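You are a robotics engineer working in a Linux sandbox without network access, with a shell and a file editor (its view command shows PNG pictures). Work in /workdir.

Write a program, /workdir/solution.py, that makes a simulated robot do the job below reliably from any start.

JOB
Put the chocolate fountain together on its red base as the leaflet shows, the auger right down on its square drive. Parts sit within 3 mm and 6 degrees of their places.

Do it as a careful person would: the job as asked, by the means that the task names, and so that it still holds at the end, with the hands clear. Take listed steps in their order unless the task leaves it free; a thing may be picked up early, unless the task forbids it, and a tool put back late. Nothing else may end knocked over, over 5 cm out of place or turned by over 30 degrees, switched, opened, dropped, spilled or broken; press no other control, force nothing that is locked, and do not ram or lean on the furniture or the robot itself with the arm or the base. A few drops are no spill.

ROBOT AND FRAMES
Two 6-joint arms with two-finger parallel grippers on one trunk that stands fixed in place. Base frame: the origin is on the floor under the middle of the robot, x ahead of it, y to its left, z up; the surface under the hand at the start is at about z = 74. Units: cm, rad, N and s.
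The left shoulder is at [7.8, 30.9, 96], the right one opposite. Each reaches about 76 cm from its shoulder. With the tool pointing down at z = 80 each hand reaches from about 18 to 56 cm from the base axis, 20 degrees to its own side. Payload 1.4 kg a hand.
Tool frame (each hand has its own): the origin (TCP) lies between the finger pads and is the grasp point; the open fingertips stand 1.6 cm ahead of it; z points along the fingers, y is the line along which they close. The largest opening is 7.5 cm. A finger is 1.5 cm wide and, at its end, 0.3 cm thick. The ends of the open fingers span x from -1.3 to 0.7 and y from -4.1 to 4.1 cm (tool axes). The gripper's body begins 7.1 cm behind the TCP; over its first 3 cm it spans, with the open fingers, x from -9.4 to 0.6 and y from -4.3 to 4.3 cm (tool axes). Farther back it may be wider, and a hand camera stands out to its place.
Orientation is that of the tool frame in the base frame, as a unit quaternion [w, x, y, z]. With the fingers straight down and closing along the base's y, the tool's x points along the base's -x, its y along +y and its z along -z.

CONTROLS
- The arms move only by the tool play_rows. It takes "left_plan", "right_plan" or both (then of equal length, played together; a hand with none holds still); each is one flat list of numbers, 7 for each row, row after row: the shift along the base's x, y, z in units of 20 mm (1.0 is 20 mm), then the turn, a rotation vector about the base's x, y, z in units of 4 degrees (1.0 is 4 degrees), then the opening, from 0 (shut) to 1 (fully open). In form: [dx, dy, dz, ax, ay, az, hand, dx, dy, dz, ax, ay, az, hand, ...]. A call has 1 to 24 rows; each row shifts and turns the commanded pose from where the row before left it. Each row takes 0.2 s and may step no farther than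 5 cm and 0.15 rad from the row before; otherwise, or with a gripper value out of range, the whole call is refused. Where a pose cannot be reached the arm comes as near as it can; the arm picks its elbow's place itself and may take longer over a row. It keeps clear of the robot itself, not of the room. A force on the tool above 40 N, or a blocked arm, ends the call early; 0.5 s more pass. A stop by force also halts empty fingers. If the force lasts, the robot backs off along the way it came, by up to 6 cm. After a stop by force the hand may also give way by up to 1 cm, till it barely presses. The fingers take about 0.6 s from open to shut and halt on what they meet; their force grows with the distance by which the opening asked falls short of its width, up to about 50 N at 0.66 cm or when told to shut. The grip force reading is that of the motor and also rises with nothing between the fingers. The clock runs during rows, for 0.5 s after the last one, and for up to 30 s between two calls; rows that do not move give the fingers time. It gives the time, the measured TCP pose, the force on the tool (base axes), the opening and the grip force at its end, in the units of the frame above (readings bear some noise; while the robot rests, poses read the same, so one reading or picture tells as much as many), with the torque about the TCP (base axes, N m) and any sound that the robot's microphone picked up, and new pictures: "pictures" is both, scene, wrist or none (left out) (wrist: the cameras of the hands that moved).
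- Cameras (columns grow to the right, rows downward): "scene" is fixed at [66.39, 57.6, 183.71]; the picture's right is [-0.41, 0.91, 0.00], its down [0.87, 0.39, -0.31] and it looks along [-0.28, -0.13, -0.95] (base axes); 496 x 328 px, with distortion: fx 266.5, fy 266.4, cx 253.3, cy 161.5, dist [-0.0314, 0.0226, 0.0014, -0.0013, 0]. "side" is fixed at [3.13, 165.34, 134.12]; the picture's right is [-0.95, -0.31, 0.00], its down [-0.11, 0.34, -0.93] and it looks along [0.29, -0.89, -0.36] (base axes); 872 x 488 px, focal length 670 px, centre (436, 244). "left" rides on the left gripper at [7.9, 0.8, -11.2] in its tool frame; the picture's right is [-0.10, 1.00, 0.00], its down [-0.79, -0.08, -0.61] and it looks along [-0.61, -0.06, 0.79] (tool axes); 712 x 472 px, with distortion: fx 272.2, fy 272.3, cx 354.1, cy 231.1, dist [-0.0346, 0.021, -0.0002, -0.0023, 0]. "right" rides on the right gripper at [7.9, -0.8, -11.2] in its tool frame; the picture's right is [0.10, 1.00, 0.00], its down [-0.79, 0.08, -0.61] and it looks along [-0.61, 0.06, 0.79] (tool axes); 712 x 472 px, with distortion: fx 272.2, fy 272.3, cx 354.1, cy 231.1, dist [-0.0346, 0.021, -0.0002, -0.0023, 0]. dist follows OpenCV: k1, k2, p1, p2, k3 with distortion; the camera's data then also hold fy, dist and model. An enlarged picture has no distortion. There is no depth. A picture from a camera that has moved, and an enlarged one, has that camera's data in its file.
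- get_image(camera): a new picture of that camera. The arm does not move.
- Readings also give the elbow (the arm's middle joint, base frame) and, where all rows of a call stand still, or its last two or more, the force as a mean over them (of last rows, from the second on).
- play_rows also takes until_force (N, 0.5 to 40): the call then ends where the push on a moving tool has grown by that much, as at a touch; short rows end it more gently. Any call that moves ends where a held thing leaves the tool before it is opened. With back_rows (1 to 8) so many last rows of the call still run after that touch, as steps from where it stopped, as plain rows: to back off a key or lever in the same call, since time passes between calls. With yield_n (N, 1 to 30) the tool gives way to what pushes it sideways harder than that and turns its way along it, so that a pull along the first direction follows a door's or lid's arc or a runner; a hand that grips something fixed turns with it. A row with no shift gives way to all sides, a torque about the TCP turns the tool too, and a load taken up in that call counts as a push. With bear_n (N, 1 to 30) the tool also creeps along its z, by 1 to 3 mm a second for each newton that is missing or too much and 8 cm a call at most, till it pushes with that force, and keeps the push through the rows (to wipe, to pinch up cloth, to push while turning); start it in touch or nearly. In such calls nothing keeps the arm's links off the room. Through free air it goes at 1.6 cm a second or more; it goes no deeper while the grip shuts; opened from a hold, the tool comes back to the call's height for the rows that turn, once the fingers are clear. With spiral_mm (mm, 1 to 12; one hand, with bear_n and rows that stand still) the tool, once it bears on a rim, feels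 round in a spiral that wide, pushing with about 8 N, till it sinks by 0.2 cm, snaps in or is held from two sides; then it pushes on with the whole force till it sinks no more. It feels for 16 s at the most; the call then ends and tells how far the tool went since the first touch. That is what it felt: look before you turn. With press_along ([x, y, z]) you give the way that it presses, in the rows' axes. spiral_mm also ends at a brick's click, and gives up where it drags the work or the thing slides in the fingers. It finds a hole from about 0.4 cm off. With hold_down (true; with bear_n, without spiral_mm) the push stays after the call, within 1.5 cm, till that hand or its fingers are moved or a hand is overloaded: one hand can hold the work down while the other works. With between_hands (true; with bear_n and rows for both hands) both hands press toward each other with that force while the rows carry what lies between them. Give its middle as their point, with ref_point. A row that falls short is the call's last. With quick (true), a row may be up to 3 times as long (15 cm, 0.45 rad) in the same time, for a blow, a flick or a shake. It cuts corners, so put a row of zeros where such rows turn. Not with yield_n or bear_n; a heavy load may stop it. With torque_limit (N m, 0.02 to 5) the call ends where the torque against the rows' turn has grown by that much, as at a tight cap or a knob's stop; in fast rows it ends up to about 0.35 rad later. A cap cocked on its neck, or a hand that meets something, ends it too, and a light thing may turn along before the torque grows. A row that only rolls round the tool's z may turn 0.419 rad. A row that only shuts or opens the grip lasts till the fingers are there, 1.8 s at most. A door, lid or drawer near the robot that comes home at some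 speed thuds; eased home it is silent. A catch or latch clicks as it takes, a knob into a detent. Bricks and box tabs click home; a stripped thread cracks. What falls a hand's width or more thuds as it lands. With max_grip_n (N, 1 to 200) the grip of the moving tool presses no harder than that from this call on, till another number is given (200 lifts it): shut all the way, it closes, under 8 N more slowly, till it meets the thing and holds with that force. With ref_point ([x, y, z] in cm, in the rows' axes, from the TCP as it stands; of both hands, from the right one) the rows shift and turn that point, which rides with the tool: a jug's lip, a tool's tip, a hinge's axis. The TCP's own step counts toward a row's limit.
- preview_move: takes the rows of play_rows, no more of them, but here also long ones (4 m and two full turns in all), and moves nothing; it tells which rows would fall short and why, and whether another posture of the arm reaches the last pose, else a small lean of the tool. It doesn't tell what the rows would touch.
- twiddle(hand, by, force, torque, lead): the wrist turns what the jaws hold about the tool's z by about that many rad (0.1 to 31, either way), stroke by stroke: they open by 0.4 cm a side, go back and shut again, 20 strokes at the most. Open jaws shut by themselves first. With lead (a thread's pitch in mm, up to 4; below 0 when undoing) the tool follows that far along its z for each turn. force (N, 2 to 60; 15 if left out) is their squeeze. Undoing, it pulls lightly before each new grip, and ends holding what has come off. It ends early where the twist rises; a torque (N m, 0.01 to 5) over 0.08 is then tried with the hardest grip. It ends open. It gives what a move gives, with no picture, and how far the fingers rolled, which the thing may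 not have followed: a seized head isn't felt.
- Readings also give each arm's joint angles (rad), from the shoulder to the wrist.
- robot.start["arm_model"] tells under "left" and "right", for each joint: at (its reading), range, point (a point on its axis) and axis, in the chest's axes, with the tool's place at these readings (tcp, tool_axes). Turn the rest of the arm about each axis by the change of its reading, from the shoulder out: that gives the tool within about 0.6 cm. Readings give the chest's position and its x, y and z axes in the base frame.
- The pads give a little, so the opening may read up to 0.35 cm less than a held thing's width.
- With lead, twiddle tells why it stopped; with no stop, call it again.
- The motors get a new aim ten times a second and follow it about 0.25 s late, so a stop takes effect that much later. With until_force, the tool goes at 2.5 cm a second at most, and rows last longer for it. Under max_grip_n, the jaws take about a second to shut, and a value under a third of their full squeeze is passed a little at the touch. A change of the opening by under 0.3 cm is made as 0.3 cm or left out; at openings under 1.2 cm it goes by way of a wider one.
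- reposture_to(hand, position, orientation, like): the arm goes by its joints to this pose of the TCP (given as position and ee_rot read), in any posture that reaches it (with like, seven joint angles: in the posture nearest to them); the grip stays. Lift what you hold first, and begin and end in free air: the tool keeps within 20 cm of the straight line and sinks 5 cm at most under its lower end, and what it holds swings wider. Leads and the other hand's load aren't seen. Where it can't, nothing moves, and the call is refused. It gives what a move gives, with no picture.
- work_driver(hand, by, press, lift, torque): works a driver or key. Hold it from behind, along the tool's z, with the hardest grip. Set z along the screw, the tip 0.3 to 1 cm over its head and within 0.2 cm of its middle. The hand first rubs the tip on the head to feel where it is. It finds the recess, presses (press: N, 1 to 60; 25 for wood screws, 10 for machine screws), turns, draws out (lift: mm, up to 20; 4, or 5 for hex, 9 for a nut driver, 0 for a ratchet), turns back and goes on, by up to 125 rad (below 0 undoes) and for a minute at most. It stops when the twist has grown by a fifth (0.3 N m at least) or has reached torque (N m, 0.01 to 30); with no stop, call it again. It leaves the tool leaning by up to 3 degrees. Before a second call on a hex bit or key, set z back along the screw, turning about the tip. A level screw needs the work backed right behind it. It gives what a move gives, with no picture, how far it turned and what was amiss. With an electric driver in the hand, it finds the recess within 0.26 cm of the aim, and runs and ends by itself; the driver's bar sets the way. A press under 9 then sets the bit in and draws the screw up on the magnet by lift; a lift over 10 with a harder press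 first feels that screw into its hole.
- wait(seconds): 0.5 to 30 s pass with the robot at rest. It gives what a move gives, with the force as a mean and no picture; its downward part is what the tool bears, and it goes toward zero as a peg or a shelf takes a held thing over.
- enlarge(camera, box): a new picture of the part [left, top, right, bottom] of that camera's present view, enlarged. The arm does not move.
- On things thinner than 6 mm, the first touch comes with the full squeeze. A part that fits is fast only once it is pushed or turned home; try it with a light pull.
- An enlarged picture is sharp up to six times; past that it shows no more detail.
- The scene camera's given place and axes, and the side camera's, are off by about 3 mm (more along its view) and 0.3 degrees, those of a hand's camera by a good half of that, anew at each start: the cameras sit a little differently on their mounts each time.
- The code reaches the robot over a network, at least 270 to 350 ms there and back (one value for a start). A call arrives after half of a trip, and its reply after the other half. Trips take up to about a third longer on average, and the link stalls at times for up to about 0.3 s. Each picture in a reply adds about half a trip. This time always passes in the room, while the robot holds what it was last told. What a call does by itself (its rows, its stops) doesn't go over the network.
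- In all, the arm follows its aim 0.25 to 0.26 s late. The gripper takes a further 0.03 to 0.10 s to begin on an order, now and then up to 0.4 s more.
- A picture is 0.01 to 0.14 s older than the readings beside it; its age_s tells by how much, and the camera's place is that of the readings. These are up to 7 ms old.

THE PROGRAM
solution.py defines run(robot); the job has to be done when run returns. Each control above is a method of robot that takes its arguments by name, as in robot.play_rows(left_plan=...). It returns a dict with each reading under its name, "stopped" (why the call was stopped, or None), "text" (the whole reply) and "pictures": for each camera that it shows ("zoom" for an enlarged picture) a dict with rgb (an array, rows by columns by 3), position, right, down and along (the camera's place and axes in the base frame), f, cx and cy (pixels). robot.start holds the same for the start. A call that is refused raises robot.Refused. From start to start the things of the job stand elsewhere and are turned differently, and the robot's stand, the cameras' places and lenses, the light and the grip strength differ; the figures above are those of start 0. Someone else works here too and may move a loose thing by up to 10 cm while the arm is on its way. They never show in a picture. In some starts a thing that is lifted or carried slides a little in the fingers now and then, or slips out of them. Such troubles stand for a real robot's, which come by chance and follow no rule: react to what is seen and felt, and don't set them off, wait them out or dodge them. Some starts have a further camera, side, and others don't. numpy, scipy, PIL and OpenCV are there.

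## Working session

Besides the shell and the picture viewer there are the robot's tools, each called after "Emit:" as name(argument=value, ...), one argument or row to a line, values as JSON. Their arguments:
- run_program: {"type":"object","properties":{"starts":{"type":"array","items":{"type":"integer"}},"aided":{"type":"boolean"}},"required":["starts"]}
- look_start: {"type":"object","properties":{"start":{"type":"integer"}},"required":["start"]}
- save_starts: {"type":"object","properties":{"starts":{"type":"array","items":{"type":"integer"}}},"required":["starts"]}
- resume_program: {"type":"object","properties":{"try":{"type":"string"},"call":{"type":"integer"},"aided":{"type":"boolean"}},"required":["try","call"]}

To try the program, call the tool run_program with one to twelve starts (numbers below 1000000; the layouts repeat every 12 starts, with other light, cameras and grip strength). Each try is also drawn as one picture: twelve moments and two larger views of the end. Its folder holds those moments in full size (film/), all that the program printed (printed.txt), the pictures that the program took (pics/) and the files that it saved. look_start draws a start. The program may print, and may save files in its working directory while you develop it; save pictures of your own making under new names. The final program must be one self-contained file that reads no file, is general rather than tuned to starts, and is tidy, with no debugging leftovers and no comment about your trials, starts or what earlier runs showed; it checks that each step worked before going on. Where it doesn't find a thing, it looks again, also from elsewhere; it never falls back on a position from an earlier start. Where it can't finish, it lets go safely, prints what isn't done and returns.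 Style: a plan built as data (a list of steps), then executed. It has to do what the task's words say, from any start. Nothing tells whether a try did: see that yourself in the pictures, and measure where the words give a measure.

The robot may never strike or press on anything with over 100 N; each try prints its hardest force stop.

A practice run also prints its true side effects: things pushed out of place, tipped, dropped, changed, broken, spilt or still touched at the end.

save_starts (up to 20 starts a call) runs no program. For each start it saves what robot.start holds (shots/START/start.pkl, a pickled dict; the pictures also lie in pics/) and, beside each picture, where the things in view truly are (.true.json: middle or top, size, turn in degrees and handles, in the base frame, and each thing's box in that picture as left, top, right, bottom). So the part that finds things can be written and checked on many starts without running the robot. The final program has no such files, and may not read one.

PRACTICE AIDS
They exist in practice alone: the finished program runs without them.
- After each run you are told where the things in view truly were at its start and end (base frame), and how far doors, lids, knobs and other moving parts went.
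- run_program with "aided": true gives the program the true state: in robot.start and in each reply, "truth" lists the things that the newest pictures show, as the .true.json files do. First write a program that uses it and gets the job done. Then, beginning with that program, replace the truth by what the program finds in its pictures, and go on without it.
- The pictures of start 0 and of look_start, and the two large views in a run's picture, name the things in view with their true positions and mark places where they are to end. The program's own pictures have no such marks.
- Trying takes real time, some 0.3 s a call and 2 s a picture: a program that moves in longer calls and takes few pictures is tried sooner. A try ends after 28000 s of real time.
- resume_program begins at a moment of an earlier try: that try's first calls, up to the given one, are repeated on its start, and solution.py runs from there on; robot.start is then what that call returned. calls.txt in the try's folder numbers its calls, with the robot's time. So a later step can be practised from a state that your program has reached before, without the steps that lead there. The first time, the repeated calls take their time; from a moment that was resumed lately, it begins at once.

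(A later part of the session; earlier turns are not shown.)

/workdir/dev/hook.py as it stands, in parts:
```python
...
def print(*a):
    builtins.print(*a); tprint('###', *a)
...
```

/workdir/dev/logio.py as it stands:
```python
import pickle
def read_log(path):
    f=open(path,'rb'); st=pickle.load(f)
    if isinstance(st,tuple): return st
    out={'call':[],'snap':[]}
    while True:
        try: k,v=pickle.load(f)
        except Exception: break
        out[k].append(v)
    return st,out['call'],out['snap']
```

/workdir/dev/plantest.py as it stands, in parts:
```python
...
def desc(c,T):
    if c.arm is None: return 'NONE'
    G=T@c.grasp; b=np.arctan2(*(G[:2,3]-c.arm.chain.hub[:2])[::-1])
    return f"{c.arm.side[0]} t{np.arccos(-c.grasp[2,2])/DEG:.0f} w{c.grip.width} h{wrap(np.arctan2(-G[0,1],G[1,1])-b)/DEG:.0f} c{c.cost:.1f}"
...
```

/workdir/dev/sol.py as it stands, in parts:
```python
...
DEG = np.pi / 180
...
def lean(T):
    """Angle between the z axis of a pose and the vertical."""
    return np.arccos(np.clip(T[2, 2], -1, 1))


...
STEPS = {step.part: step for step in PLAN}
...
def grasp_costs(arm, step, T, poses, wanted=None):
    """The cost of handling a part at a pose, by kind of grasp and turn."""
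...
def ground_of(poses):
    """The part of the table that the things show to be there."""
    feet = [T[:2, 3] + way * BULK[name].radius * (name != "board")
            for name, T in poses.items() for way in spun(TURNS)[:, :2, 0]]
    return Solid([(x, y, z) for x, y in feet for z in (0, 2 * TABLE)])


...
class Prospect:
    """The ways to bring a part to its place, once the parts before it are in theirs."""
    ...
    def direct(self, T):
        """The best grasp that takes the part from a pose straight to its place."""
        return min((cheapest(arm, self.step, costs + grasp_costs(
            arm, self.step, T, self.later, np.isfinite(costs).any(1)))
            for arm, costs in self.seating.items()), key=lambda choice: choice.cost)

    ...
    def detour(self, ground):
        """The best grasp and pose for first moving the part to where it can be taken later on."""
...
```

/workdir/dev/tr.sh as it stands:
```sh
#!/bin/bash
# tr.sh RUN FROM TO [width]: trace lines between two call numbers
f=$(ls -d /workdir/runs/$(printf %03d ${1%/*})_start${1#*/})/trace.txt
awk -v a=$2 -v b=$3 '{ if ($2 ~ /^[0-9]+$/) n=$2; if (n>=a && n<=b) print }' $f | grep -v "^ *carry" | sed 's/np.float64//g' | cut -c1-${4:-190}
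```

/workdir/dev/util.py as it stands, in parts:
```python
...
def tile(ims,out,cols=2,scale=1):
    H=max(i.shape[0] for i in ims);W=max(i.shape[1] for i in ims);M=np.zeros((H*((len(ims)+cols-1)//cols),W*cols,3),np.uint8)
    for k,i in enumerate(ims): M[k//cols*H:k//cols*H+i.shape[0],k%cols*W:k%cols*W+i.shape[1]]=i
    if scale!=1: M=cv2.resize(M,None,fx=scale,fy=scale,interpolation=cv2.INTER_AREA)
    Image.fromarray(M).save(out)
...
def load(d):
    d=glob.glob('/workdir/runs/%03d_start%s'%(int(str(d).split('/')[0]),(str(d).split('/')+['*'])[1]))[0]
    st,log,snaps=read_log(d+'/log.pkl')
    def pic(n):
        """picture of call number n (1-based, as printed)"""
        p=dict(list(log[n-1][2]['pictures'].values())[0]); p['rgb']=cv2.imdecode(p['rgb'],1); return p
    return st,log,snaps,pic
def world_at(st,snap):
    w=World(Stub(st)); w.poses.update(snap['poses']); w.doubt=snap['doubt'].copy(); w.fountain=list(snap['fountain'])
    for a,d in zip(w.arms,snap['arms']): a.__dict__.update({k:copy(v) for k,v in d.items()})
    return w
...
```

Emit:
run_program(
  starts=[36,37,38,39,40,41,42,43,140,45,46,47],
  aided=true,
)

```text
start 36: the program ran to its end; ended at 626 s after 410 calls; force stops 0; side effects: none; picture: runs/019_start36/film.png
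truly, at the start (base frame, cm): fountain base middle [38.1, 51.8, 79.1], turned -83.0 degrees; fountain bowl middle [35.5, 72.9, 76.1], turned -176.0 degrees; fountain auger middle [27.3, 23.1, 83.2], turned -87.0 degrees; fountain tower middle [22.8, 52.8, 81.7], turned -172.0 degrees; large fountain tier middle [40.7, 34.6, 75.6], turned -90.0 degrees; middle fountain tier middle [48.8, 14.4, 75.6], turned -132.0 degrees; small fountain tier middle [58.2, 49.8, 75.6], turned -110.0 degrees; fountain crown middle [52.2, 83.7, 75.3], turned -61.0 degrees; peg board middle [27.0, 28.1, 75.1], turned -87.0 degrees
truly, at the end (base frame, cm): fountain base middle [46.2, 55.0, 79.1], turned -88.0 degrees; fountain bowl middle [46.7, 55.0, 83.1], turned 163.0 degrees; fountain auger middle [46.7, 55.0, 91.0], turned -88.0 degrees; fountain tower middle [46.7, 55.0, 89.1], turned 131.0 degrees; large fountain tier middle [46.8, 55.1, 86.9], turned -30.0 degrees; middle fountain tier middle [46.7, 55.1, 90.1], turned -77.0 degrees; small fountain tier middle [58.2, 49.8, 75.6], turned -110.0 degrees; fountain crown middle [46.7, 81.0, 75.3], turned -68.0 degrees; press barrel middle [28.5, -66.0, 79.0], turned -90.0 degrees
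bowl: the base is not where it was
INJECTED drop crown 103 [43.9, 79.0, 76.6]
auger: the crown is not where it was
INJECTED drop auger 134 [35.0, 30.9, 82.0]
auger: the auger is not where it was
INJECTED drop tower 214 [28.6, 53.0, 87.4]
tower: the tower is not where it was
small: the small cannot be taken as it seems to lie
small: the small cannot be taken as it seems to lie
small: the small cannot be taken as it seems to lie
small: the small cannot be taken as it seems to lie
small: the small cannot be taken as it seems to lie
small: the small cannot be taken as it seems to lie
small: the small cannot be taken as it seems to lie
small: the small cannot be taken as it seems to lie
small: the small cannot be taken as it seems to lie
small: the small cannot be taken as it seems to lie
small: the small cannot be taken as it seems to lie
small: the small cannot be taken as it seems to lie
Not fitted: small, crown (too many setbacks)
real 1263s calls 410 cpu 80 {'play_rows': 710, 'get_image': 181, 'enlarge': 91, 'wait': 162}

start 37: the program ran to its end; ended at 1300 s after 768 calls; force stops 0; side effects: fountain tower on the floor; picture: runs/019_start37/film.png
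truly, at the start (base frame, cm): fountain base middle [39.4, 45.4, 79.1], turned -92.0 degrees; fountain bowl middle [30.4, 72.4, 76.1], turned -60.0 degrees; fountain auger middle [29.4, 15.2, 83.2], turned -85.0 degrees; fountain tower middle [26.4, 44.2, 81.7], turned -3.0 degrees; large fountain tier middle [47.8, 27.0, 75.6], turned -76.0 degrees; middle fountain tier middle [43.0, 4.1, 75.6], turned 27.0 degrees; small fountain tier middle [52.1, 60.4, 75.6], turned -82.0 degrees; fountain crown middle [54.1, 41.2, 75.3], turned 168.0 degrees; peg board middle [28.9, 20.1, 75.1], turned -85.0 degrees
truly, at the end (base frame, cm): fountain base middle [39.4, 45.4, 79.1], turned -92.0 degrees; fountain bowl middle [39.9, 45.4, 83.1], turned -96.0 degrees; fountain auger middle [39.9, 45.4, 91.0], turned -2.0 degrees; fountain tower middle [-16.7, 30.7, 2.2], turned -97.0 degrees; large fountain tier middle [47.8, 27.0, 75.6], turned -76.0 degrees; middle fountain tier middle [43.0, 4.1, 75.6], turned 27.0 degrees; small fountain tier middle [52.1, 60.4, 75.6], turned -82.0 degrees; fountain crown middle [54.1, 41.2, 75.3], turned 168.0 degrees; press barrel middle [28.5, -71.0, 79.0], turned -90.0 degrees; barrel seal middle [28.5, -49.0, 74.2], turned -90.0 degrees
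INJECTED drop auger 91 [32.0, 20.9, 81.0]
auger: the auger is not where it was
INJECTED drop tower 164 [26.1, 41.4, 80.5]
tower: the tower is not where it was
tower: the tower is not where it was
tower: the tower cannot be taken as it seems to lie
tower: the tower is not where it was
tower: the tower has been moved
tower: the tower has been moved
tower: the tower cannot be taken as it seems to lie
tower: the tower cannot be taken as it seems to lie
tower: the tower is not where it was
tower: the tower has been moved
tower: the tower has been moved
tower: the tower cannot be taken as it seems to lie
Not fitted: tower, large, middle, small, crown (too many setbacks)
real 2630s calls 768 cpu 490 {'play_rows': 690, 'get_image': 129, 'enlarge': 1119, 'wait': 97}

start 38: the program ran to its end; ended at 957 s after 562 calls; force stops 0; side effects: none; picture: runs/019_start38/film.png
truly, at the start (base frame, cm): fountain base middle [48.0, 9.7, 79.1], turned -132.0 degrees; fountain bowl middle [64.5, 26.2, 76.1], turned 38.0 degrees; fountain auger middle [22.9, -8.3, 83.2], turned -146.0 degrees; fountain tower middle [29.9, -6.7, 82.7], turned -142.0 degrees; large fountain tier middle [55.5, -18.7, 75.6], turned 54.0 degrees; middle fountain tier middle [36.3, -24.3, 75.6], turned -126.0 degrees; small fountain tier middle [64.1, -6.4, 75.6], turned -42.0 degrees; fountain crown middle [76.1, 10.3, 75.3], turned 43.0 degrees; peg board middle [27.0, -5.4, 75.1], turned -146.0 degrees
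truly, at the end (base frame, cm): fountain base middle [48.0, 9.7, 79.1], turned -132.0 degrees; fountain bowl middle [48.3, 9.5, 83.1], turned 13.0 degrees; fountain auger middle [48.3, 9.5, 91.0], turned -132.0 degrees; fountain tower middle [48.4, 9.5, 89.1], turned 88.0 degrees; large fountain tier middle [48.4, 9.6, 86.9], turned 109.0 degrees; middle fountain tier middle [48.4, 9.5, 90.1], turned -102.0 degrees; small fountain tier middle [48.4, 9.6, 93.1], turned -42.0 degrees; fountain crown middle [48.3, 9.5, 97.1], turned 47.0 degrees; leaflet middle [-1.5, -93.2, 87.3], turned -135.0 degrees
INJECTED drop tower 172 [32.4, -3.8, 81.4]
tower: the tower is not where it was
tower: the crown has been moved
middle: the middle has been moved
INJECTED drop middle 381 [38.4, -17.5, 79.4]
middle: the middle is not where it was
   STOPPED 407 stopped in row 4 (left hand): the held thing left the tool; the comman
middle: the middle is not where it was
real 1788s calls 562 cpu 104 {'play_rows': 1115, 'get_image': 233, 'enlarge': 51, 'wait': 238}

start 39: the program ran to its end; ended at 893 s after 539 calls; force stops 0; side effects: none; picture: runs/019_start39/film.png
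truly, at the start (base frame, cm): fountain base middle [51.5, 6.5, 79.1], turned -137.0 degrees; fountain bowl middle [66.6, 25.4, 76.1], turned -53.0 degrees; fountain auger middle [25.8, -5.8, 83.2], turned -138.0 degrees; fountain tower middle [43.3, 17.0, 81.7], turned -29.0 degrees; large fountain tier middle [41.3, -15.1, 75.6], turned -130.0 degrees; middle fountain tier middle [34.6, -35.8, 75.6], turned -20.0 degrees; small fountain tier middle [66.3, -7.0, 75.6], turned 131.0 degrees; fountain crown middle [72.9, 3.8, 75.3], turned 77.0 degrees; peg board middle [29.5, -2.5, 75.1], turned -138.0 degrees
truly, at the end (base frame, cm): fountain base middle [51.5, 6.5, 79.1], turned -137.0 degrees; fountain bowl middle [51.7, 6.1, 83.1], turned -74.0 degrees; fountain auger middle [51.8, 6.2, 91.0], turned -139.0 degrees; fountain tower middle [51.8, 6.1, 89.1], turned -45.0 degrees; large fountain tier middle [51.9, 6.2, 86.9], turned -134.0 degrees; middle fountain tier middle [51.8, 6.1, 90.1], turned 60.0 degrees; small fountain tier middle [51.8, 6.1, 93.1], turned 151.0 degrees; fountain crown middle [51.8, 6.1, 97.1], turned 83.0 degrees; star die middle [-18.0, -66.8, 77.1], turned -135.0 degrees
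INJECTED drop crown 40 [70.6, -0.3, 78.8]
bowl: the crown is not where it was
INJECTED drop auger 156 [34.4, -1.8, 82.3]
auger: the auger is not where it was
INJECTED drop tower 233 [42.7, 14.3, 87.7]
tower: the tower is not where it was
INJECTED drop large 324 [43.8, -9.9, 86.9]
large: the large is not where it was
real 1741s calls 539 cpu 87 {'play_rows': 1102, 'get_image': 225, 'enlarge': 51, 'wait': 237}

start 40: the program ran to its end; ended at 863 s after 540 calls; force stops 0; side effects: none; picture: runs/019_start40/film.png
truly, at the start (base frame, cm): fountain base middle [37.8, 45.4, 79.1], turned -86.0 degrees; fountain bowl middle [32.5, 70.1, 76.1], turned -86.0 degrees; fountain auger middle [29.2, 16.7, 83.2], turned -90.0 degrees; fountain tower middle [30.1, 22.1, 82.7], turned -106.0 degrees; large fountain tier middle [42.0, 28.0, 75.6], turned -91.0 degrees; middle fountain tier middle [56.9, 10.4, 75.6], turned 120.0 degrees; small fountain tier middle [57.9, 55.4, 75.6], turned -106.0 degrees; fountain crown middle [58.5, 71.1, 75.3], turned 85.0 degrees; peg board middle [29.2, 21.7, 75.1], turned -90.0 degrees
truly, at the end (base frame, cm): fountain base middle [37.8, 45.4, 79.1], turned -86.0 degrees; fountain bowl middle [38.3, 45.5, 83.1], turned -121.0 degrees; fountain auger middle [38.3, 45.4, 91.0], turned 3.0 degrees; fountain tower middle [38.3, 45.5, 89.1], turned -29.0 degrees; large fountain tier middle [38.3, 45.6, 86.9], turned -131.0 degrees; middle fountain tier middle [38.4, 45.5, 90.1], turned 175.0 degrees; small fountain tier middle [38.3, 45.6, 93.1], turned -51.0 degrees; fountain crown middle [38.3, 45.5, 97.1], turned 75.0 degrees; press barrel middle [28.5, -71.0, 79.0], turned -90.0 degrees; press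 piston middle [28.5, -60.0, 75.5], turned -90.0 degrees; barrel seal middle [28.5, -49.0, 74.2], turned -90.0 degrees
INJECTED drop auger 104 [21.8, 20.1, 83.6]
auger: the auger is not where it was
auger: the auger is not where it was
INJECTED drop tower 216 [30.8, 27.4, 83.8]
tower: the tower is not where it was
INJECTED drop small 430 [52.7, 54.3, 84.6]
small: the small is not where it was
real 1661s calls 540 cpu 106 {'play_rows': 986, 'get_image': 218, 'enlarge': 81, 'wait': 223}

start 41: the program ran to its end; ended at 326 s after 236 calls; force stops 0; side effects: none; picture: runs/019_start41/film.png
truly, at the start (base frame, cm): fountain base middle [51.1, 6.6, 79.1], turned -137.0 degrees; fountain bowl middle [64.0, 25.0, 76.1], turned -135.0 degrees; fountain auger middle [25.0, -8.8, 83.2], turned -144.0 degrees; fountain tower middle [37.3, 11.7, 81.7], turned -160.0 degrees; large fountain tier middle [49.6, -18.9, 75.6], turned -144.0 degrees; middle fountain tier middle [30.4, -26.8, 75.6], turned -23.0 degrees; small fountain tier middle [71.6, 8.7, 75.6], turned 52.0 degrees; fountain crown middle [59.9, -4.0, 75.3], turned -38.0 degrees; peg board middle [29.0, -5.9, 75.1], turned -144.0 degrees
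truly, at the end (base frame, cm): fountain base middle [51.1, 6.6, 79.1], turned -137.0 degrees; fountain bowl middle [51.5, 6.3, 83.1], turned -175.0 degrees; fountain auger middle [39.3, 4.8, 75.4], turned -13.0 degrees; fountain tower middle [37.3, 11.7, 81.7], turned -160.0 degrees; large fountain tier middle [49.6, -18.9, 75.6], turned -144.0 degrees; middle fountain tier middle [30.4, -26.8, 75.6], turned -23.0 degrees; small fountain tier middle [71.6, 8.7, 75.6], turned 52.0 degrees; fountain crown middle [59.9, -4.0, 75.3], turned -38.0 degrees; leaflet middle [-1.5, -93.2, 87.3], turned -135.0 degrees; parts block middle [-21.6, -70.4, 75.5], turned -135.0 degrees; barrel seal middle [-21.6, -54.8, 74.2], turned -135.0 degrees
auger: the auger is not where it was
INJECTED drop auger 124 [35.1, -0.4, 84.0]
auger: the auger is not where it was
auger: the auger cannot be taken as it seems to lie
auger: the auger cannot be taken as it seems to lie
auger: the auger cannot be taken as it seems to lie
auger: the auger cannot be taken as it seems to lie
auger: the auger cannot be taken as it seems to lie
auger: the auger cannot be taken as it seems to lie
auger: the auger cannot be taken as it seems to lie
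auger: the auger cannot be taken as it seems to lie
auger: the auger cannot be taken as it seems to lie
auger: the auger cannot be taken as it seems to lie
Not fitted: auger, tower, large, middle, small, crown (too many setbacks)
real 710s calls 236 cpu 94 {'play_rows': 220, 'get_image': 69, 'enlarge': 234, 'wait': 44}

start 42: the program ran to its end; ended at 3436 s after 1846 calls; force stops 0; side effects: fountain tower on the floor; picture: runs/019_start42/film.png
truly, at the start (base frame, cm): fountain base middle [51.9, 10.7, 79.1], turned 39.0 degrees; fountain bowl middle [67.6, 28.7, 76.1], turned -38.0 degrees; fountain auger middle [27.9, -6.1, 83.2], turned -137.0 degrees; fountain tower middle [35.1, 4.7, 82.7], turned 51.0 degrees; large fountain tier middle [46.0, -13.8, 75.6], turned 53.0 degrees; middle fountain tier middle [32.3, -24.1, 75.6], turned -140.0 degrees; small fountain tier middle [66.8, -5.7, 75.6], turned -74.0 degrees; fountain crown middle [77.7, 12.2, 75.3], turned 136.0 degrees; peg board middle [31.6, -2.6, 75.1], turned -137.0 degrees
truly, at the end (base frame, cm): fountain base middle [51.9, 10.7, 79.1], turned 39.0 degrees; fountain bowl middle [51.7, 11.0, 83.1], turned -58.0 degrees; fountain auger middle [51.7, 11.0, 91.0], turned -141.0 degrees; fountain tower middle [33.4, 21.4, 2.2], turned -4.0 degrees; large fountain tier middle [46.0, -13.8, 75.6], turned 53.0 degrees; middle fountain tier middle [32.3, -24.1, 75.6], turned -140.0 degrees; small fountain tier middle [66.8, -5.7, 75.6], turned -74.0 degrees; fountain crown middle [62.1, 29.7, 75.3], turned 96.0 degrees; leaflet middle [-1.5, -93.2, 87.3], turned -135.0 degrees; parts block middle [-21.6, -70.4, 75.5], turned -135.0 degrees
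bowl: the crown has been moved
INJECTED drop crown 104 [79.7, 23.6, 78.5]
auger: the crown is not where it was
INJECTED drop auger 167 [28.1, 0.9, 81.3]
auger: the auger is not where it was
INJECTED drop tower 246 [37.8, 7.4, 84.2]
tower: the tower is not where it was
tower: the tower has been moved
tower: the tower cannot be taken as it seems to lie
tower: cannot find the tower
tower: the tower cannot be taken as it seems to lie
tower: the tower cannot be taken as it seems to lie
tower: cannot find the tower
tower: cannot find the tower
tower: cannot find the tower
tower: cannot find the tower
tower: cannot find the tower
tower: cannot find the tower
Not fitted: tower, large, middle, small, crown (too many setbacks)
real 6445s calls 1846 cpu 1504 {'play_rows': 1329, 'get_image': 208, 'enlarge': 3146, 'wait': 143}

start 43: the program ran to its end; ended at 690 s after 338 calls; force stops 0; side effects: none; picture: runs/019_start43/film.png
truly, at the start (base frame, cm): fountain base middle [50.8, 9.1, 79.1], turned -153.0 degrees; fountain bowl middle [65.5, 29.1, 76.1], turned 169.0 degrees; fountain auger middle [25.7, -5.8, 83.2], turned -132.0 degrees; fountain tower middle [36.5, -10.5, 81.7], turned -136.0 degrees; large fountain tier middle [46.0, -18.9, 75.6], turned -39.0 degrees; middle fountain tier middle [31.0, -32.0, 75.6], turned -162.0 degrees; small fountain tier middle [69.0, -0.3, 75.6], turned -9.0 degrees; fountain crown middle [79.7, 19.5, 75.3], turned 136.0 degrees; peg board middle [29.1, -2.1, 75.1], turned -132.0 degrees
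truly, at the end (base frame, cm): fountain base middle [50.8, 9.1, 79.1], turned -153.0 degrees; fountain bowl middle [51.1, 8.7, 83.1], turned 144.0 degrees; fountain auger middle [32.9, -5.3, 75.6], turned -106.0 degrees; fountain tower middle [36.4, -10.5, 81.7], turned -136.0 degrees; large fountain tier middle [46.0, -18.9, 75.6], turned -39.0 degrees; middle fountain tier middle [31.0, -32.0, 75.6], turned -162.0 degrees; small fountain tier middle [69.0, -0.3, 75.6], turned -9.0 degrees; fountain crown middle [62.8, 32.9, 75.3], turned 176.0 degrees; star die middle [-18.0, -66.8, 77.1], turned -135.0 degrees; leaflet middle [-1.5, -93.2, 87.3], turned -135.0 degrees; parts block middle [-21.6, -70.4, 75.5], turned -135.0 degrees
INJECTED drop crown 95 [72.2, 26.5, 76.7]
auger: the crown is not where it was
INJECTED drop auger 155 [28.2, -4.0, 79.9]
auger: the auger is not where it was
auger: the auger has been moved
auger: the auger cannot be taken as it seems to lie
auger: the auger cannot be taken as it seems to lie
auger: the auger cannot be taken as it seems to lie
auger: the auger cannot be taken as it seems to lie
auger: the auger cannot be taken as it seems to lie
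auger: the auger cannot be taken as it seems to lie
auger: the auger cannot be taken as it seems to lie
auger: the auger cannot be taken as it seems to lie
auger: the auger cannot be taken as it seems to lie
Not fitted: auger, tower, large, middle, small, crown (too many setbacks)
real 1244s calls 338 cpu 151 {'play_rows': 567, 'get_image': 113, 'enlarge': 246, 'wait': 90}

start 140: the program ran to its end; ended at 354 s after 158 calls; force stops 0; side effects: none; picture: runs/019_start140/film.png
truly, at the start (base frame, cm): fountain base middle [46.9, 8.8, 79.1], turned -134.0 degrees; fountain bowl middle [65.7, 29.3, 76.1], turned 164.0 degrees; fountain auger middle [27.2, -6.2, 83.2], turned -164.0 degrees; fountain tower middle [33.1, -24.3, 76.2], turned 177.0 degrees; large fountain tier middle [54.5, -17.1, 75.6], turned 119.0 degrees; middle fountain tier middle [24.2, -22.1, 75.6], turned 136.0 degrees; small fountain tier middle [68.8, 2.8, 75.6], turned -6.0 degrees; fountain crown middle [79.8, 19.3, 75.3], turned -39.0 degrees; peg board middle [32.0, -4.9, 75.1], turned -164.0 degrees
truly, at the end (base frame, cm): fountain base middle [46.9, 8.8, 79.1], turned -134.0 degrees; fountain bowl middle [47.2, 8.5, 83.1], turned 137.0 degrees; fountain auger middle [27.2, -6.2, 83.2], turned -164.0 degrees; fountain tower middle [33.1, -24.3, 76.2], turned 177.0 degrees; large fountain tier middle [54.5, -17.1, 75.6], turned 119.0 degrees; middle fountain tier middle [24.2, -22.1, 75.6], turned 136.0 degrees; small fountain tier middle [68.8, 2.8, 75.6], turned -6.0 degrees; fountain crown middle [80.1, 19.3, 75.3], turned -40.0 degrees; star die middle [-18.0, -66.8, 77.1], turned -135.0 degrees; barrel seal middle [-21.6, -54.8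, 74.2], turned -135.0 degrees; parts block middle [-21.6, -70.4, 75.5], turned -135.0 degrees; leaflet middle [-1.5, -93.2, 87.3], turned -135.0 degrees
bowl: the crown is out of reach for that grasp
auger: the crown has been moved
auger: the left arm finds no free way
auger: the left arm finds no free way
auger: the left arm finds no free way
auger: the left arm finds no free way
auger: the left arm finds no free way
auger: the left arm finds no free way
auger: the left arm finds no free way
auger: the left arm finds no free way
auger: the left arm finds no free way
auger: the left arm finds no free way
auger: the left arm finds no free way
Not fitted: auger, tower, large, middle, small, crown (too many setbacks)
real 688s calls 158 cpu 137 {'play_rows': 303, 'get_image': 43, 'enlarge': 115, 'wait': 39}

start 45: the program ran to its end; ended at 648 s after 387 calls; force stops 0; side effects: none; picture: runs/019_start45/film.png
truly, at the start (base frame, cm): fountain base middle [40.2, 46.8, 79.1], turned -85.0 degrees; fountain bowl middle [38.3, 78.7, 76.1], turned -77.0 degrees; fountain auger middle [33.2, 16.6, 83.2], turned -91.0 degrees; fountain tower middle [31.0, 23.3, 82.7], turned -71.0 degrees; large fountain tier middle [52.9, 27.9, 75.6], turned -117.0 degrees; middle fountain tier middle [53.1, 9.6, 75.6], turned -76.0 degrees; small fountain tier middle [58.9, 50.2, 75.6], turned -63.0 degrees; fountain crown middle [58.2, 78.1, 75.3], turned 77.0 degrees; peg board middle [33.3, 21.6, 75.1], turned -91.0 degrees
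truly, at the end (base frame, cm): fountain base middle [40.2, 46.8, 79.1], turned -85.0 degrees; fountain bowl middle [40.7, 46.9, 83.1], turned -107.0 degrees; fountain auger middle [40.7, 46.9, 91.0], turned -84.0 degrees; fountain tower middle [40.7, 46.9, 89.1], turned 4.0 degrees; large fountain tier middle [40.8, 46.9, 86.9], turned -121.0 degrees; middle fountain tier middle [40.8, 46.9, 90.1], turned -26.0 degrees; small fountain tier middle [40.8, 46.9, 93.1], turned -94.0 degrees; fountain crown middle [40.8, 46.9, 97.1], turned 40.0 degrees
INJECTED drop crown 89 [46.5, 72.4, 76.8]
auger: the crown is not where it was
real 1341s calls 387 cpu 70 {'play_rows': 816, 'get_image': 181, 'enlarge': 40, 'wait': 196}

start 46: the program ran to its end; ended at 869 s after 501 calls; force stops 0; side effects: none; picture: runs/019_start46/film.png
truly, at the start (base frame, cm): fountain base middle [51.1, 6.9, 79.1], turned -136.0 degrees; fountain bowl middle [63.6, 27.8, 76.1], turned -84.0 degrees; fountain auger middle [26.9, -7.4, 83.2], turned -160.0 degrees; fountain tower middle [41.0, 17.0, 81.7], turned 178.0 degrees; large fountain tier middle [48.6, -17.8, 75.6], turned 52.0 degrees; middle fountain tier middle [36.9, -30.7, 75.6], turned 127.0 degrees; small fountain tier middle [63.9, -3.8, 75.6], turned 174.0 degrees; fountain crown middle [73.0, 8.0, 75.3], turned -134.0 degrees; peg board middle [31.6, -5.7, 75.1], turned -160.0 degrees
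truly, at the end (base frame, cm): fountain base middle [51.1, 6.9, 79.1], turned -136.0 degrees; fountain bowl middle [51.4, 6.6, 83.1], turned -109.0 degrees; fountain auger middle [51.4, 6.5, 91.0], turned -135.0 degrees; fountain tower middle [51.5, 6.5, 89.1], turned 175.0 degrees; large fountain tier middle [51.5, 6.6, 86.9], turned 74.0 degrees; middle fountain tier middle [51.5, 6.5, 90.1], turned 163.0 degrees; small fountain tier middle [51.5, 6.5, 93.1], turned 164.0 degrees; fountain crown middle [73.0, 8.0, 75.3], turned -134.0 degrees; leaflet middle [-1.5, -93.2, 87.3], turned -135.0 degrees; parts block middle [-21.6, -70.4, 75.5], turned -135.0 degrees
auger: the auger is not where it was
INJECTED drop auger 122 [32.0, -3.1, 81.2]
auger: the auger is not where it was
tower: the base is not where it was
tower: the tower is not where it was
crown: the crown cannot be taken as it seems to lie
crown: the crown cannot be taken as it seems to lie
crown: the crown cannot be taken as it seems to lie
crown: the crown cannot be taken as it seems to lie
crown: the crown cannot be taken as it seems to lie
crown: the crown cannot be taken as it seems to lie
crown: the crown cannot be taken as it seems to lie
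crown: the crown cannot be taken as it seems to lie
crown: the crown cannot be taken as it seems to lie
crown: the crown cannot be taken as it seems to lie
crown: the crown cannot be taken as it seems to lie
crown: the crown cannot be taken as it seems to lie
Not fitted: crown (too many setbacks)
real 1634s calls 501 cpu 113 {'play_rows': 947, 'get_image': 215, 'enlarge': 124, 'wait': 187}

start 47: the program ran to its end; ended at 694 s after 456 calls; force stops 0; side effects: fountain tower on the floor; picture: runs/019_start47/film.png
truly, at the start (base frame, cm): fountain base middle [53.6, 8.4, 79.1], turned 137.0 degrees; fountain bowl middle [69.0, 24.9, 76.1], turned -146.0 degrees; fountain auger middle [24.4, -9.0, 83.2], turned -134.0 degrees; fountain tower middle [34.1, 10.3, 81.7], turned -176.0 degrees; large fountain tier middle [51.6, -16.4, 75.6], turned -138.0 degrees; middle fountain tier middle [40.1, -26.7, 75.6], turned -126.0 degrees; small fountain tier middle [64.3, -7.7, 75.6], turned -155.0 degrees; fountain crown middle [71.4, 0.7, 75.3], turned -75.0 degrees; peg board middle [27.9, -5.4, 75.1], turned -134.0 degrees
truly, at the end (base frame, cm): fountain base middle [53.6, 8.4, 79.1], turned 137.0 degrees; fountain bowl middle [53.4, 8.1, 83.1], turned -170.0 degrees; fountain auger middle [53.4, 8.1, 91.0], turned -131.0 degrees; fountain tower middle [-3.9, 65.8, 2.2], turned -143.0 degrees; large fountain tier middle [51.6, -16.4, 75.6], turned -138.0 degrees; middle fountain tier middle [40.1, -26.7, 75.6], turned -126.0 degrees; small fountain tier middle [64.3, -7.8, 75.6], turned -155.0 degrees; fountain crown middle [67.1, -1.1, 75.3], turned -77.0 degrees; star die middle [-18.0, -66.8, 77.1], turned -135.0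 degrees; barrel seal middle [-21.6, -54.8, 74.2], turned -135.0 degrees
INJECTED drop crown 58 [65.4, -2.1, 79.6]
bowl: the crown is not where it was
bowl: the bowl has slid in the fingers
INJECTED drop auger 163 [34.0, -2.9, 82.5]
auger: the auger is not where it was
INJECTED drop tower 243 [37.6, 10.6, 85.9]
tower: the tower is not where it was
tower: the tower is not where it was
tower: the tower is not between the fingers
tower: the left arm finds no free way
tower: the left arm finds no free way
tower: the left arm finds no free way
tower: the left arm finds no free way
tower: the left arm finds no free way
tower: the left arm finds no free way
tower: the left arm finds no free way
tower: the left arm finds no free way
tower: the left arm finds no free way
Not fitted: tower, large, middle, small, crown (too many setbacks)
real 1292s calls 456 cpu 122 {'play_rows': 705, 'get_image': 125, 'enlarge': 181, 'wait': 110}
```

```bash
cd /workdir; for s in 46 41 38 42 140; do echo == $s; grep -B2 -A2 "^chase" runs/019_start$s/trace.txt | sed 's/np.float64//g' | grep -v "^ *carry" | cut -c1-230 | head -32; done
```

```text
== 46
read_twirl 82 t=133 left auger
  look 85 l w5.5 [21.8, -1.4, 93.2] corr [0.02, -0.17, 0.07] 0.31deg auger:0.37/245 large:0.72/183 bowl:0.62/157 middle:0.63/111 board:0.96/77 small:0.84/36
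chase 85 t=141 auger  True
  hunt 85 auger False 20.2s [(28, -9, 0.37), (30, -12, 0.34), (35, -19, 0.35), (32, -14, 0.36), (33, -17, 0.35), (27, -9, 0.37), (29, -13, 0.3), (26, -2, 0.4), (27, -8, 0.36), (32, -18, 0.36)] 
### auger: the auger is not where it was
--
  look 203 l w3.65 [41.8, 11.3, 112.6] corr [0.05, 0.03, 0.08] 0.10deg tower:0.46/282 bowl:0.09/67 auger:0.14/39
      held tower off seat [-6.34, 3.13, 21.8] moved [3.13, -1.17, 1.32] 18.5deg err[1.79, -0.63, 2.75] tilt 16.8/2 | err[-0.04, 0.41, 0.02]
chase 203 t=351 base  True
  hunt 203 base False 0.1s [] 
### tower: the base is not where it was
--
  look 222 l w5.97 [50.0, 24.0, 93.5] corr [-0.0, -0.01, 0.04] 0.01deg bowl:0.66/439 auger:0.67/255 tower:0.35/199 crown:0.63/106
chase 222 t=389 tower  True
  hunt 222 tower False 2.1s [(64, 12, 0.26), (61, 13, 0.27), (64, 20, 0.3), (62, 23, 0.34), (64, 16, 0.24), (59, 13, 0.26), (64, 30, 0.22), (59, 10, 0.28), (66, 33, 0.16), (59, 7, 0.23)] 
### tower: the tower is not where it was
== 41
  look 82 l w3.25 [19.2, 0.5, 98.1] corr [-0.01, -0.06, -0.04] 0.17deg bowl:0.70/247 board:0.96/184 auger:0.51/185 large:0.69/164 middle:0.62/122
  look 85 l w3.25 [23.5, -8.4, 96.3] corr [0.02, 0.05, 0.0] 0.12deg large:0.74/200 auger:0.53/149 middle:0.66/146 bowl:0.56/63 crown:0.52/58 board:0.81/58
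chase 85 t=143 auger  True
  hunt 85 auger False 14.6s [(18, -19, 0.13), (23, -13, 0.14), (16, -17, 0.19), (20, -20, 0.11), (14, -15, 0.18), (23, -14, 0.29), (28, -14, 0.31), (22, -5, 0.37), (26, -18, 0.3), (27, -4, 0.33)] 
### auger: the auger is not where it was
== 38
  hunt 181 tower True 14.2s [(40, -7, 0.34), (42, -11, 0.3), (30, 1, 0.24), (27, -1, 0.16), (32, -3, 0.12), (39, -5, 0.8)] err[0.26, -0.05, 0.04] tilt 94.4/94
  look 185 r w7.5 [35.7, 3.5, 96.6] corr [0.34, 0.29, 0.04] 2.40deg bowl:0.59/543 auger:0.62/221 large:0.68/90 small:0.60/132 crown:0.25/89
chase 185 t=306 crown  False
  hunt 185 crown True 3.5s [(52, -9, 0.54), (52, -9, 0.44), (52, -9, 0.45), (49, -8, 0.17), (50, -1, 0.16), (49, -8, 0.41), (55, -9, 0.4), (48, -6, 0.19), (50, -4, 0.18), (52, -8, 0.22), (49, -8, 0.47), (49, -9, 0.41), (51, -8, 0.
  look 188 r w7.5 [40.1, -2.5, 96.6] corr [-0.17, -0.03, 0.22] 0.24deg bowl:0.60/556 auger:0.61/208 small:0.67/139
take 188 t=312 tower right t75 c2.4 w3.8
  look 192 r w6.01 [47.9, -23.9, 83.6] corr [-0.5, 0.1, -1.0] 0.68deg large:0.75/355 middle:0.74/354 small:0.76/171 tower:0.82/167 crown:0.24/119
chase 192 t=321 crown  False
  hunt 192 crown True 6.1s [(52, -9, 0.55), (45, -17, 0.32), (51, -10, 0.28), (56, -6, 0.16), (47, -15, 0.21), (52, -9, 0.34), (45, -18, 0.37), (51, -11, 0.28), (52, -7, 0.5), (39, -17, 0.2), (49, -8, 0.49), (52, -6, 0.42), (53, -
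  look 195 r w6.01 [44.0, -15.2, 82.2] corr [-0.19, -0.1, 0.02] 0.20deg tower:0.70/254 small:0.70/206 middle:0.77/182 crown:0.25/177 large:0.89/126
chase 195 t=329 crown  False
  hunt 195 crown True 8.1s [(52, -9, 0.59), (53, -14, 0.21), (55, -9, 0.18), (57, 3, 0.14), (46, 0, 0.18), (52, -9, 0.32), (50, -10, 0.29), (53, 0, 0.16), (51, -12, 0.22), (45, -17, 0.31), (53, -9, 0.38), (54, -8, 0.34), (51, -11,
  look 198 r w6.01 [44.1, -14.7, 78.6] corr [-0.03, 0.01, -0.02] 0.09deg tower:0.66/294 middle:0.80/211 crown:0.25/213 small:0.74/177 large:0.86/112
chase 198 t=338 crown  False
  hunt 198 crown True 8.1s [(52, -9, 0.62), (50, -11, 0.28), (41, -19, 0.22), (59, 2, 0.18), (46, -16, 0.3), (52, -9, 0.31), (51, -14, 0.29), (50, -10, 0.29), (53, 0, 0.16), (61, 1, 0.2), (54, -8, 0.34), (50, -9, 0.36), (51, -10, 
### tower: the crown has been moved
--
  look 357 l w6.82 [36.0, -23.0, 83.9] corr [0.14, 0.09, 0.02] 0.10deg middle:0.86/321
  look 360 l w6.82 [36.2, -23.9, 80.3] corr [-0.01, -0.05, 0.05] 0.13deg middle:0.13/448
chase 360 t=599 middle  True
  hunt 360 middle True 1.2s [(40, -21, 0.85)] err[0.33, -0.05, 0.04] tilt 0.2/0
### middle: the middle has been moved
== 42
  look 37 l w2.17 [71.8, 15.1, 80.2] corr [0.04, -0.19, -0.04] 0.15deg bowl:0.70/298 crown:0.65/219
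  look 40 l w2.17 [73.9, 14.3, 78.0] corr [0.15, 0.15, -0.03] 0.25deg crown:0.08/246 bowl:0.68/267
chase 40 t=76 crown  True
  hunt 40 crown True 9.1s [(82, 20, 0.68), (70, 12, 0.36), (80, 22, 0.44)] err[0.23, 0.53, 0.11] tilt 0.1/0
### bowl: the crown has been moved
--
  look 396 r w7.49 [39.7, 5.2, 97.0] corr [0.94, -0.4, 0.03] 1.32deg bowl:0.69/569 auger:0.70/216 small:0.75/132 tower:0.37/51 crown:0.78/27
  look 399 r w7.49 [43.6, -0.2, 96.5] corr [-0.02, 0.05, 0.1] 0.21deg bowl:0.68/558 auger:0.66/218 tower:0.12/187 small:0.81/130 board:0.97/22
chase 399 t=718 tower  False
  hunt 399 tower False 4.1s [(61, 14, 0.39), (62, 13, 0.35), (72, 7, 0.15), (71, 4, 0.16), (71, 9, 0.16), (75, 13, 0.37), (66, 19, 0.35), (66, -6, 0.22), (68, 21, 0.28), (63, 11, 0.27)] 
take 399 t=718 tower right t65 c3.8 w3.8
  look 403 r w6.0 [58.0, -7.1, 84.7] corr [-0.2, 0.15, -0.39] 0.53deg small:0.77/250 tower:0.35/174 auger:0.61/157 bowl:0.65/347 base:0.73/85
chase 403 t=729 tower  True
  hunt 403 tower True 6.1s [(71, 6, 0.42), (66, 2, 0.42), (71, 10, 0.42), (66, 8, 0.4), (69, 4, 0.42), (62, 9, 0.54), (69, 9, 0.47), (58, 10, 0.49), (78, 14, 0.45), (74, 13, 0.46)] err[30.76, -5.18, 74.06] tilt 94.4/94
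### tower: the tower has been moved
== 140
  look 137 l w2.16 [75.5, 19.6, 78.3] corr [-0.05, 0.03, -0.02] 0.02deg crown:0.66/229
  look 141 l w2.16 [76.7, 19.6, 76.9] corr [-0.02, -0.04, 0.01] 0.13deg crown:0.50/230
chase 141 t=248 crown  True
  hunt 141 crown True 5.0s [(81, 20, 0.64), (80, 19, 0.43), (82, 24, 0.48)] err[0.66, 0.29, 0.07] tilt 0.1/0
### auger: the crown has been moved
```

```bash
cd /workdir; cat > dev/show.py <<'E'
"""show.py RUN:N ... -> /tmp/a.png"""
from util import *
ims=[]
for a in sys.argv[1:]:
    if a.startswith('-'): continue
    run,n=a.split(':'); r,s=run.split('/'); fs=glob.glob('/workdir/runs/%03d_start%s/look%04d*.jpg'%(int(r),s,int(n)))
    ims.append(np.array(Image.open(fs[0])) if fs else cv2.resize(load(run)[3](int(n))['rgb'],(1068,708)))
tile(ims,'/tmp/a.png',2 if len(ims)<=4 else 3,.75 if len(ims)<=4 else .55)
E
cd dev; python3 show.py 19/46:85 19/46:203 19/46:222 19/41:85 19/38:195 19/140:141; cd ..; dev/tr.sh 19/46 176 230 220
```

```text
  look 177 l w0.86 [51.1, 7.2, 98.1] corr [-0.0, -0.01, -0.0] 0.06deg auger:0.53/262 bowl:0.74/464 large:0.79/217 crown:0.56/101
      held auger off seat [-0.05, -0.04, 0.05] moved [0.02, -0.02, -0.01] 0.0deg err[-0.02, 0.38, 0.03] tilt 0.1/0 yaw 1 | 
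inspect 180 t=316 left auger
  look 182 l w3.26 [50.4, 7.5, 104.4] corr [0.05, -0.01, 0.03] 0.10deg bowl:0.80/249 large:0.74/149 auger:0.64/147 crown:0.56/101 small:0.48/35
take 182 t=317 tower left t51 c1.0 w3.8
  look 186 l w5.95 [30.2, 21.1, 93.5] corr [0.01, -0.12, 0.01] 0.15deg bowl:0.65/282 tower:0.69/248 auger:0.63/161 board:0.92/124 base:0.86/35
  look 189 l w5.95 [39.4, 17.7, 90.7] corr [-0.11, -0.06, 0.0] 0.07deg bowl:0.61/348 tower:0.73/310 large:0.68/173 auger:0.58/145 board:0.90/80 base:0.85/43
  look 192 l w5.95 [40.0, 17.9, 86.7] corr [0.07, 0.14, -0.0] 0.17deg tower:0.70/326 bowl:0.61/257 large:0.73/173 board:0.87/93 auger:0.54/51 base:0.85/48
  look 196 l w5.95 [40.6, 17.6, 84.8] corr [0.01, -0.0, 0.04] 0.06deg tower:0.72/334 bowl:0.58/179 large:0.74/174 board:0.83/95 base:0.80/52 auger:0.65/33
  look 200 l w3.65 [40.1, 17.6, 87.3] corr [-0.1, -0.06, -0.03] 0.15deg tower:0.36/292 bowl:0.67/259 large:0.70/172 board:0.89/96 base:0.81/45
      held tower off seat [-11.13, 10.63, -4.89] moved [0.0, 0.0, 0.0] 0.0deg err[0.84, 0.09, 1.78] tilt 1.6/2 | err[-0.04, 0.41, 0.02]
seat 200 t=345 left tower
  look 203 l w3.65 [41.8, 11.3, 112.6] corr [0.05, 0.03, 0.08] 0.10deg tower:0.46/282 bowl:0.09/67 auger:0.14/39
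      held tower off seat [-6.34, 3.13, 21.8] moved [3.13, -1.17, 1.32] 18.5deg err[1.79, -0.63, 2.75] tilt 16.8/2 | err[-0.04, 0.41, 0.02]
chase 203 t=351 base  True
  hunt 203 base False 0.1s [] 
### tower: the base is not where it was
park 203 t=351 left 95
park 205 t=361 right 95
  hunt 211 base True 12.1s [(51, 7, 0.61), (48, 10, 0.18), (54, 10, 0.21), (45, 3, 0.2), (49, 4, 0.23)] err[-0.15, 0.33, -0.01] tilt 0.1/0
put_away 211 t=361 left
set_down 211 t=361 left [50.0, 24.0, 74.0]
  look 215 l w3.07 [50.0, 24.8, 87.2] corr [0.03, 0.01, 0.02] 0.15deg tower:0.55/256 bowl:0.65/513 auger:0.68/243 crown:0.57/107 base:0.77/58
      held tower off seat [-3.76, 17.77, -4.75] moved [-3.22, 0.08, -0.54] 16.8deg err[2.21, 0.08, 2.06] tilt 15.3/12 | err[-0.02, 0.35, 0.03]
lower 215 t=376 left [50.0, 24.0, 74.0]
  look 222 l w5.97 [50.0, 24.0, 93.5] corr [-0.0, -0.01, 0.04] 0.01deg bowl:0.66/439 auger:0.67/255 tower:0.35/199 crown:0.63/106
chase 222 t=389 tower  True
  hunt 222 tower False 2.1s [(64, 12, 0.26), (61, 13, 0.27), (64, 20, 0.3), (62, 23, 0.34), (64, 16, 0.24), (59, 13, 0.26), (64, 30, 0.22), (59, 10, 0.28), (66, 33, 0.16), (59, 7, 0.23)] 
### tower: the tower is not where it was
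park 222 t=389 left 95
park 224 t=400 right 95
  hunt 226 tower True 3.1s [(50, 24, 0.8)] err[0.03, 0.26, -0.52] tilt 0.1/0
take 226 t=400 tower left t51 c0.9 w3.8
```

View /tmp/a.png

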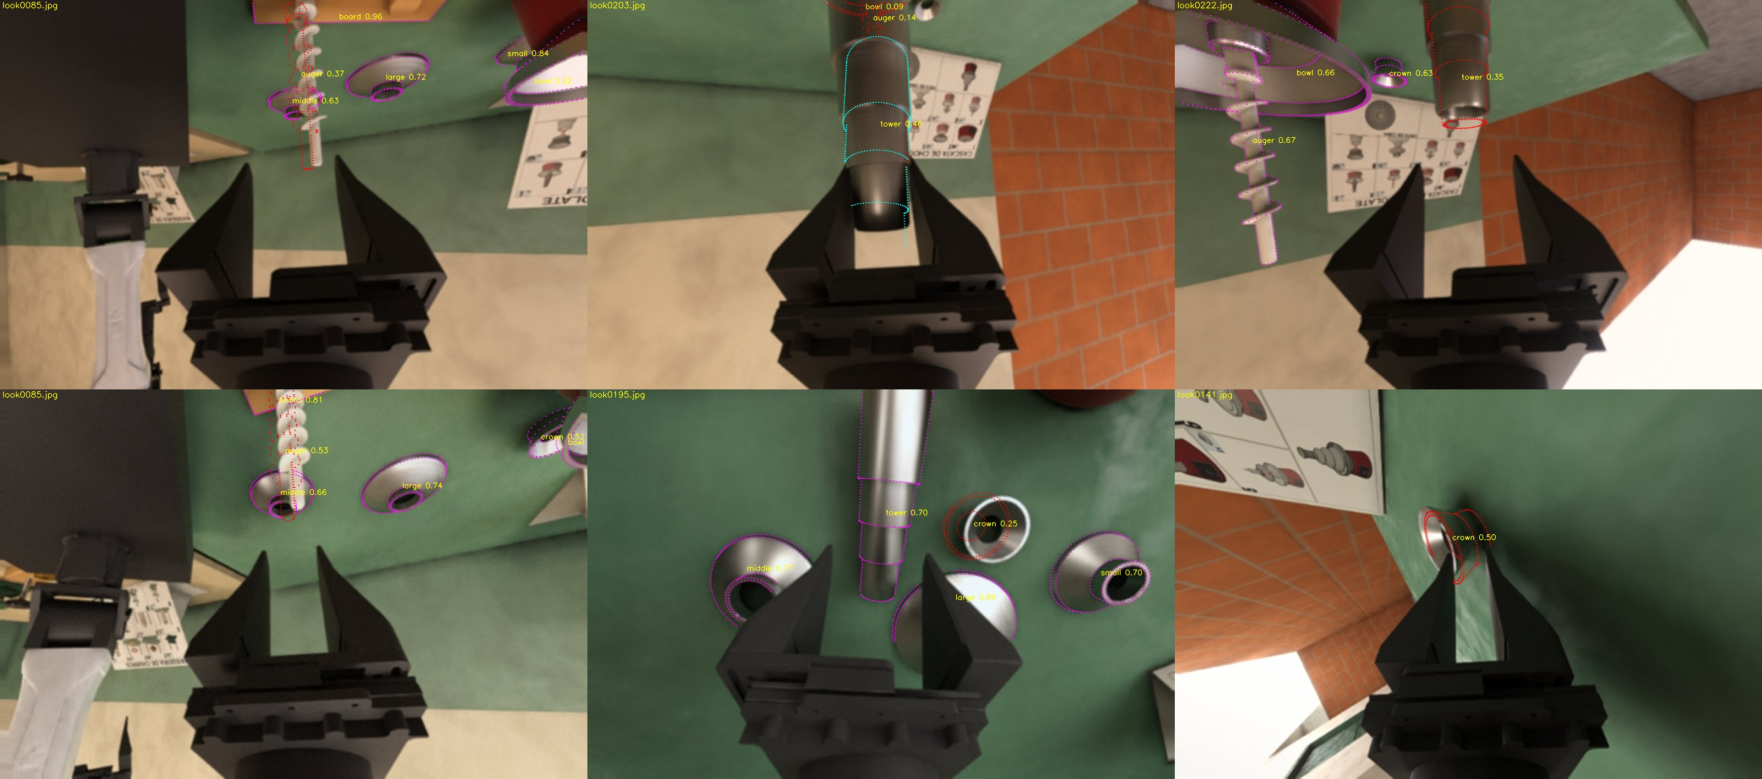

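```bash
cd /workdir/dev; cat > an51.py <<'E'
from util import *
from plantest import desc
def world_before(run,n):
    st,log,snaps,pic=load(run)
    s=[s for s in snaps if s[0]<=n][-1]; w=world_at(st,s[2]); w.missing=[]
    return w,s[0],st
if __name__=='__main__':
  run,part=sys.argv[1:3]
  for n in map(int,sys.argv[3:]):
    w,n0,st=world_before(run,n); step=STEPS[part]
    for a in w.arms: a.shunned=[]
    if part not in w.poses: print(n0,'held'); continue
    pr=Prospect(w.arms,step,w.poses); T=w.poses[part]; c=pr.direct(T)
    g=ground_of(world_at(st,load(run)[2][0][2]).poses)
    t0=time.time(); c2,spot=pr.detour(g)
    sp=step._replace(grips=step.grips+step.spares)
    print(n0,T[:3,3],round(lean(T)/DEG),'base',w.poses['base'][:2,3],'least',round(pr.least,1),'direct',desc(c,T),'| detour',desc(c2,T),None if spot is None else spot[:3,3],f'{time.time()-t0:.0f}s','taking now',[round(float(grasp_costs(a,sp,T,w.poses).min()),1) for a in w.arms])
E
grep -E "^(take|seat|set_down)" ../runs/019_start46/trace.txt | cut -c1-80 | tr '\n' ';'; python3 an51.py 19/46 crown 25 80 180 280 340 400 440 500; grep -E "^(take|seat|set_down|###)" ../runs/019_start36/trace.txt | cut -c1-80 | head -22 | tr '\n' ';'; python3 an51.py 19/36 small 45 90 200 280 400
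```

```text
take 30 t=54 bowl left t38 c1.6 w3.3;seat 50 t=84 left bowl;take 103 t=188 auger left t32 c0.9 w1.04;seat 120 t=217 left auger;take 140 t=253 auger left t32 c0.9 w1.04;seat 160 t=284 left auger;take 182 t=317 tower left t51 c1.0 w3.8;seat 200 t=345 left tower;set_down 211 t=361 left [50.0, 24.0, 74.0];take 226 t=400 tower left t51 c0.9 w3.8;seat 244 t=431 left tower;take 294 t=527 large right t54 c0.9 w5.1;seat 311 t=554 right large;take 356 t=624 middle left t52 c1.4 w4.6;seat 379 t=675 left middle;take 421 t=741 small right t52 c1.4 w4.1;seat 447 t=791 right small;25 [72.84  8.26 73.99] 0 base [51.26  6.92] least 0.1 direct l t54 w5.4 h-12 c4.2 | detour l t54 w5.4 h-12 c4.9 [ 38. -12.  74.] 0s taking now [3.2, inf]
79 [73.01  8.31 73.99] 0 base [51.29  7.07] least 0.1 direct l t42 w5.4 h18 cinf | detour NONE None 0s taking now [inf, inf]
180 [72.97  8.29 73.98] 0 base [51.33  7.07] least 0.1 direct l t42 w5.4 h18 cinf | detour NONE None 0s taking now [inf, inf]
278 [73.09  8.27 73.98] 0 base [51.33  6.99] least 0.1 direct l t42 w5.4 h18 cinf | detour NONE None 0s taking now [inf, inf]
338 [73.1   8.31 73.98] 0 base [51.32  7.08] least 0.1 direct l t42 w5.4 h18 cinf | detour NONE None 0s taking now [inf, inf]
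399 [73.11  8.3  73.98] 0 base [51.33  7.05] least 0.1 direct l t42 w5.4 h18 cinf | detour NONE None 0s taking now [inf, inf]
438 [73.13  8.31 73.97] 0 base [51.34  7.05] least 0.1 direct l t42 w5.4 h18 cinf | detour NONE None 0s taking now [inf, inf]
474 [73.13  8.29 73.98] 0 base [51.36  7.08] least 0.1 direct l t42 w5.4 h18 cinf | detour NONE None 0s taking now [inf, inf]
take 30 t=49 bowl left t38 c1.5 w3.3;seat 47 t=74 left bowl;### bowl: the base is not where it was;seat 53 t=88 left bowl;take 81 t=130 crown left t44 c8.6 w0.65;set_down 101 t=161 left [35.0, 72.0, 74.0];### INJECTED drop crown 103 [43.9, 79.0, 76.6];### auger: the crown is not where it was;take 115 t=188 auger left t32 c0.8 w1.04;seat 132 t=215 left auger;### INJECTED drop auger 134 [35.0, 30.9, 82.0];### auger: the auger is not where it was;take 150 t=241 auger left t32 c0.8 w1.04;seat 167 t=268 left auger;take 195 t=307 tower left t45 c1.3 w3.8;seat 212 t=334 left tower;### INJECTED drop tower 214 [28.6, 53.0, 87.4];### tower: the tower is not where it was;take 217 t=341 tower left t45 c1.0 w3.8;seat 234 t=368 left tower;take 275 t=429 large left t54 c1.3 w5.1;seat 293 t=458 left large;45 [57.92 49.58 74.  ] 0 base [38.15 51.66] least 0.6 direct l t45 w4.1 h20 c0.8 | detour l t45 w4.1 h20 c1.1 [56. 42. 74.] 0s taking now [0.2, inf]
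90 [57.92 49.58 74.  ] 0 base [46.35 54.8 ] least 0.6 direct l t45 w4.1 h-21 cinf | detour NONE None 0s taking now [inf, inf]
200 [58.06 49.72 73.99] 0 base [46.45 54.98] least 0.6 direct l t45 w4.1 h-21 cinf | detour NONE None 0s taking now [inf, inf]
280 [58.06 49.74 73.98] 0 base [46.43 54.99] least 0.6 direct l t45 w4.1 h-21 cinf | detour NONE None 0s taking now [inf, inf]
384 [58.08 49.75 73.97] 0 base [46.47 55.01] least 0.6 direct l t45 w4.1 h-21 cinf | detour NONE None 0s taking now [inf, inf]
```

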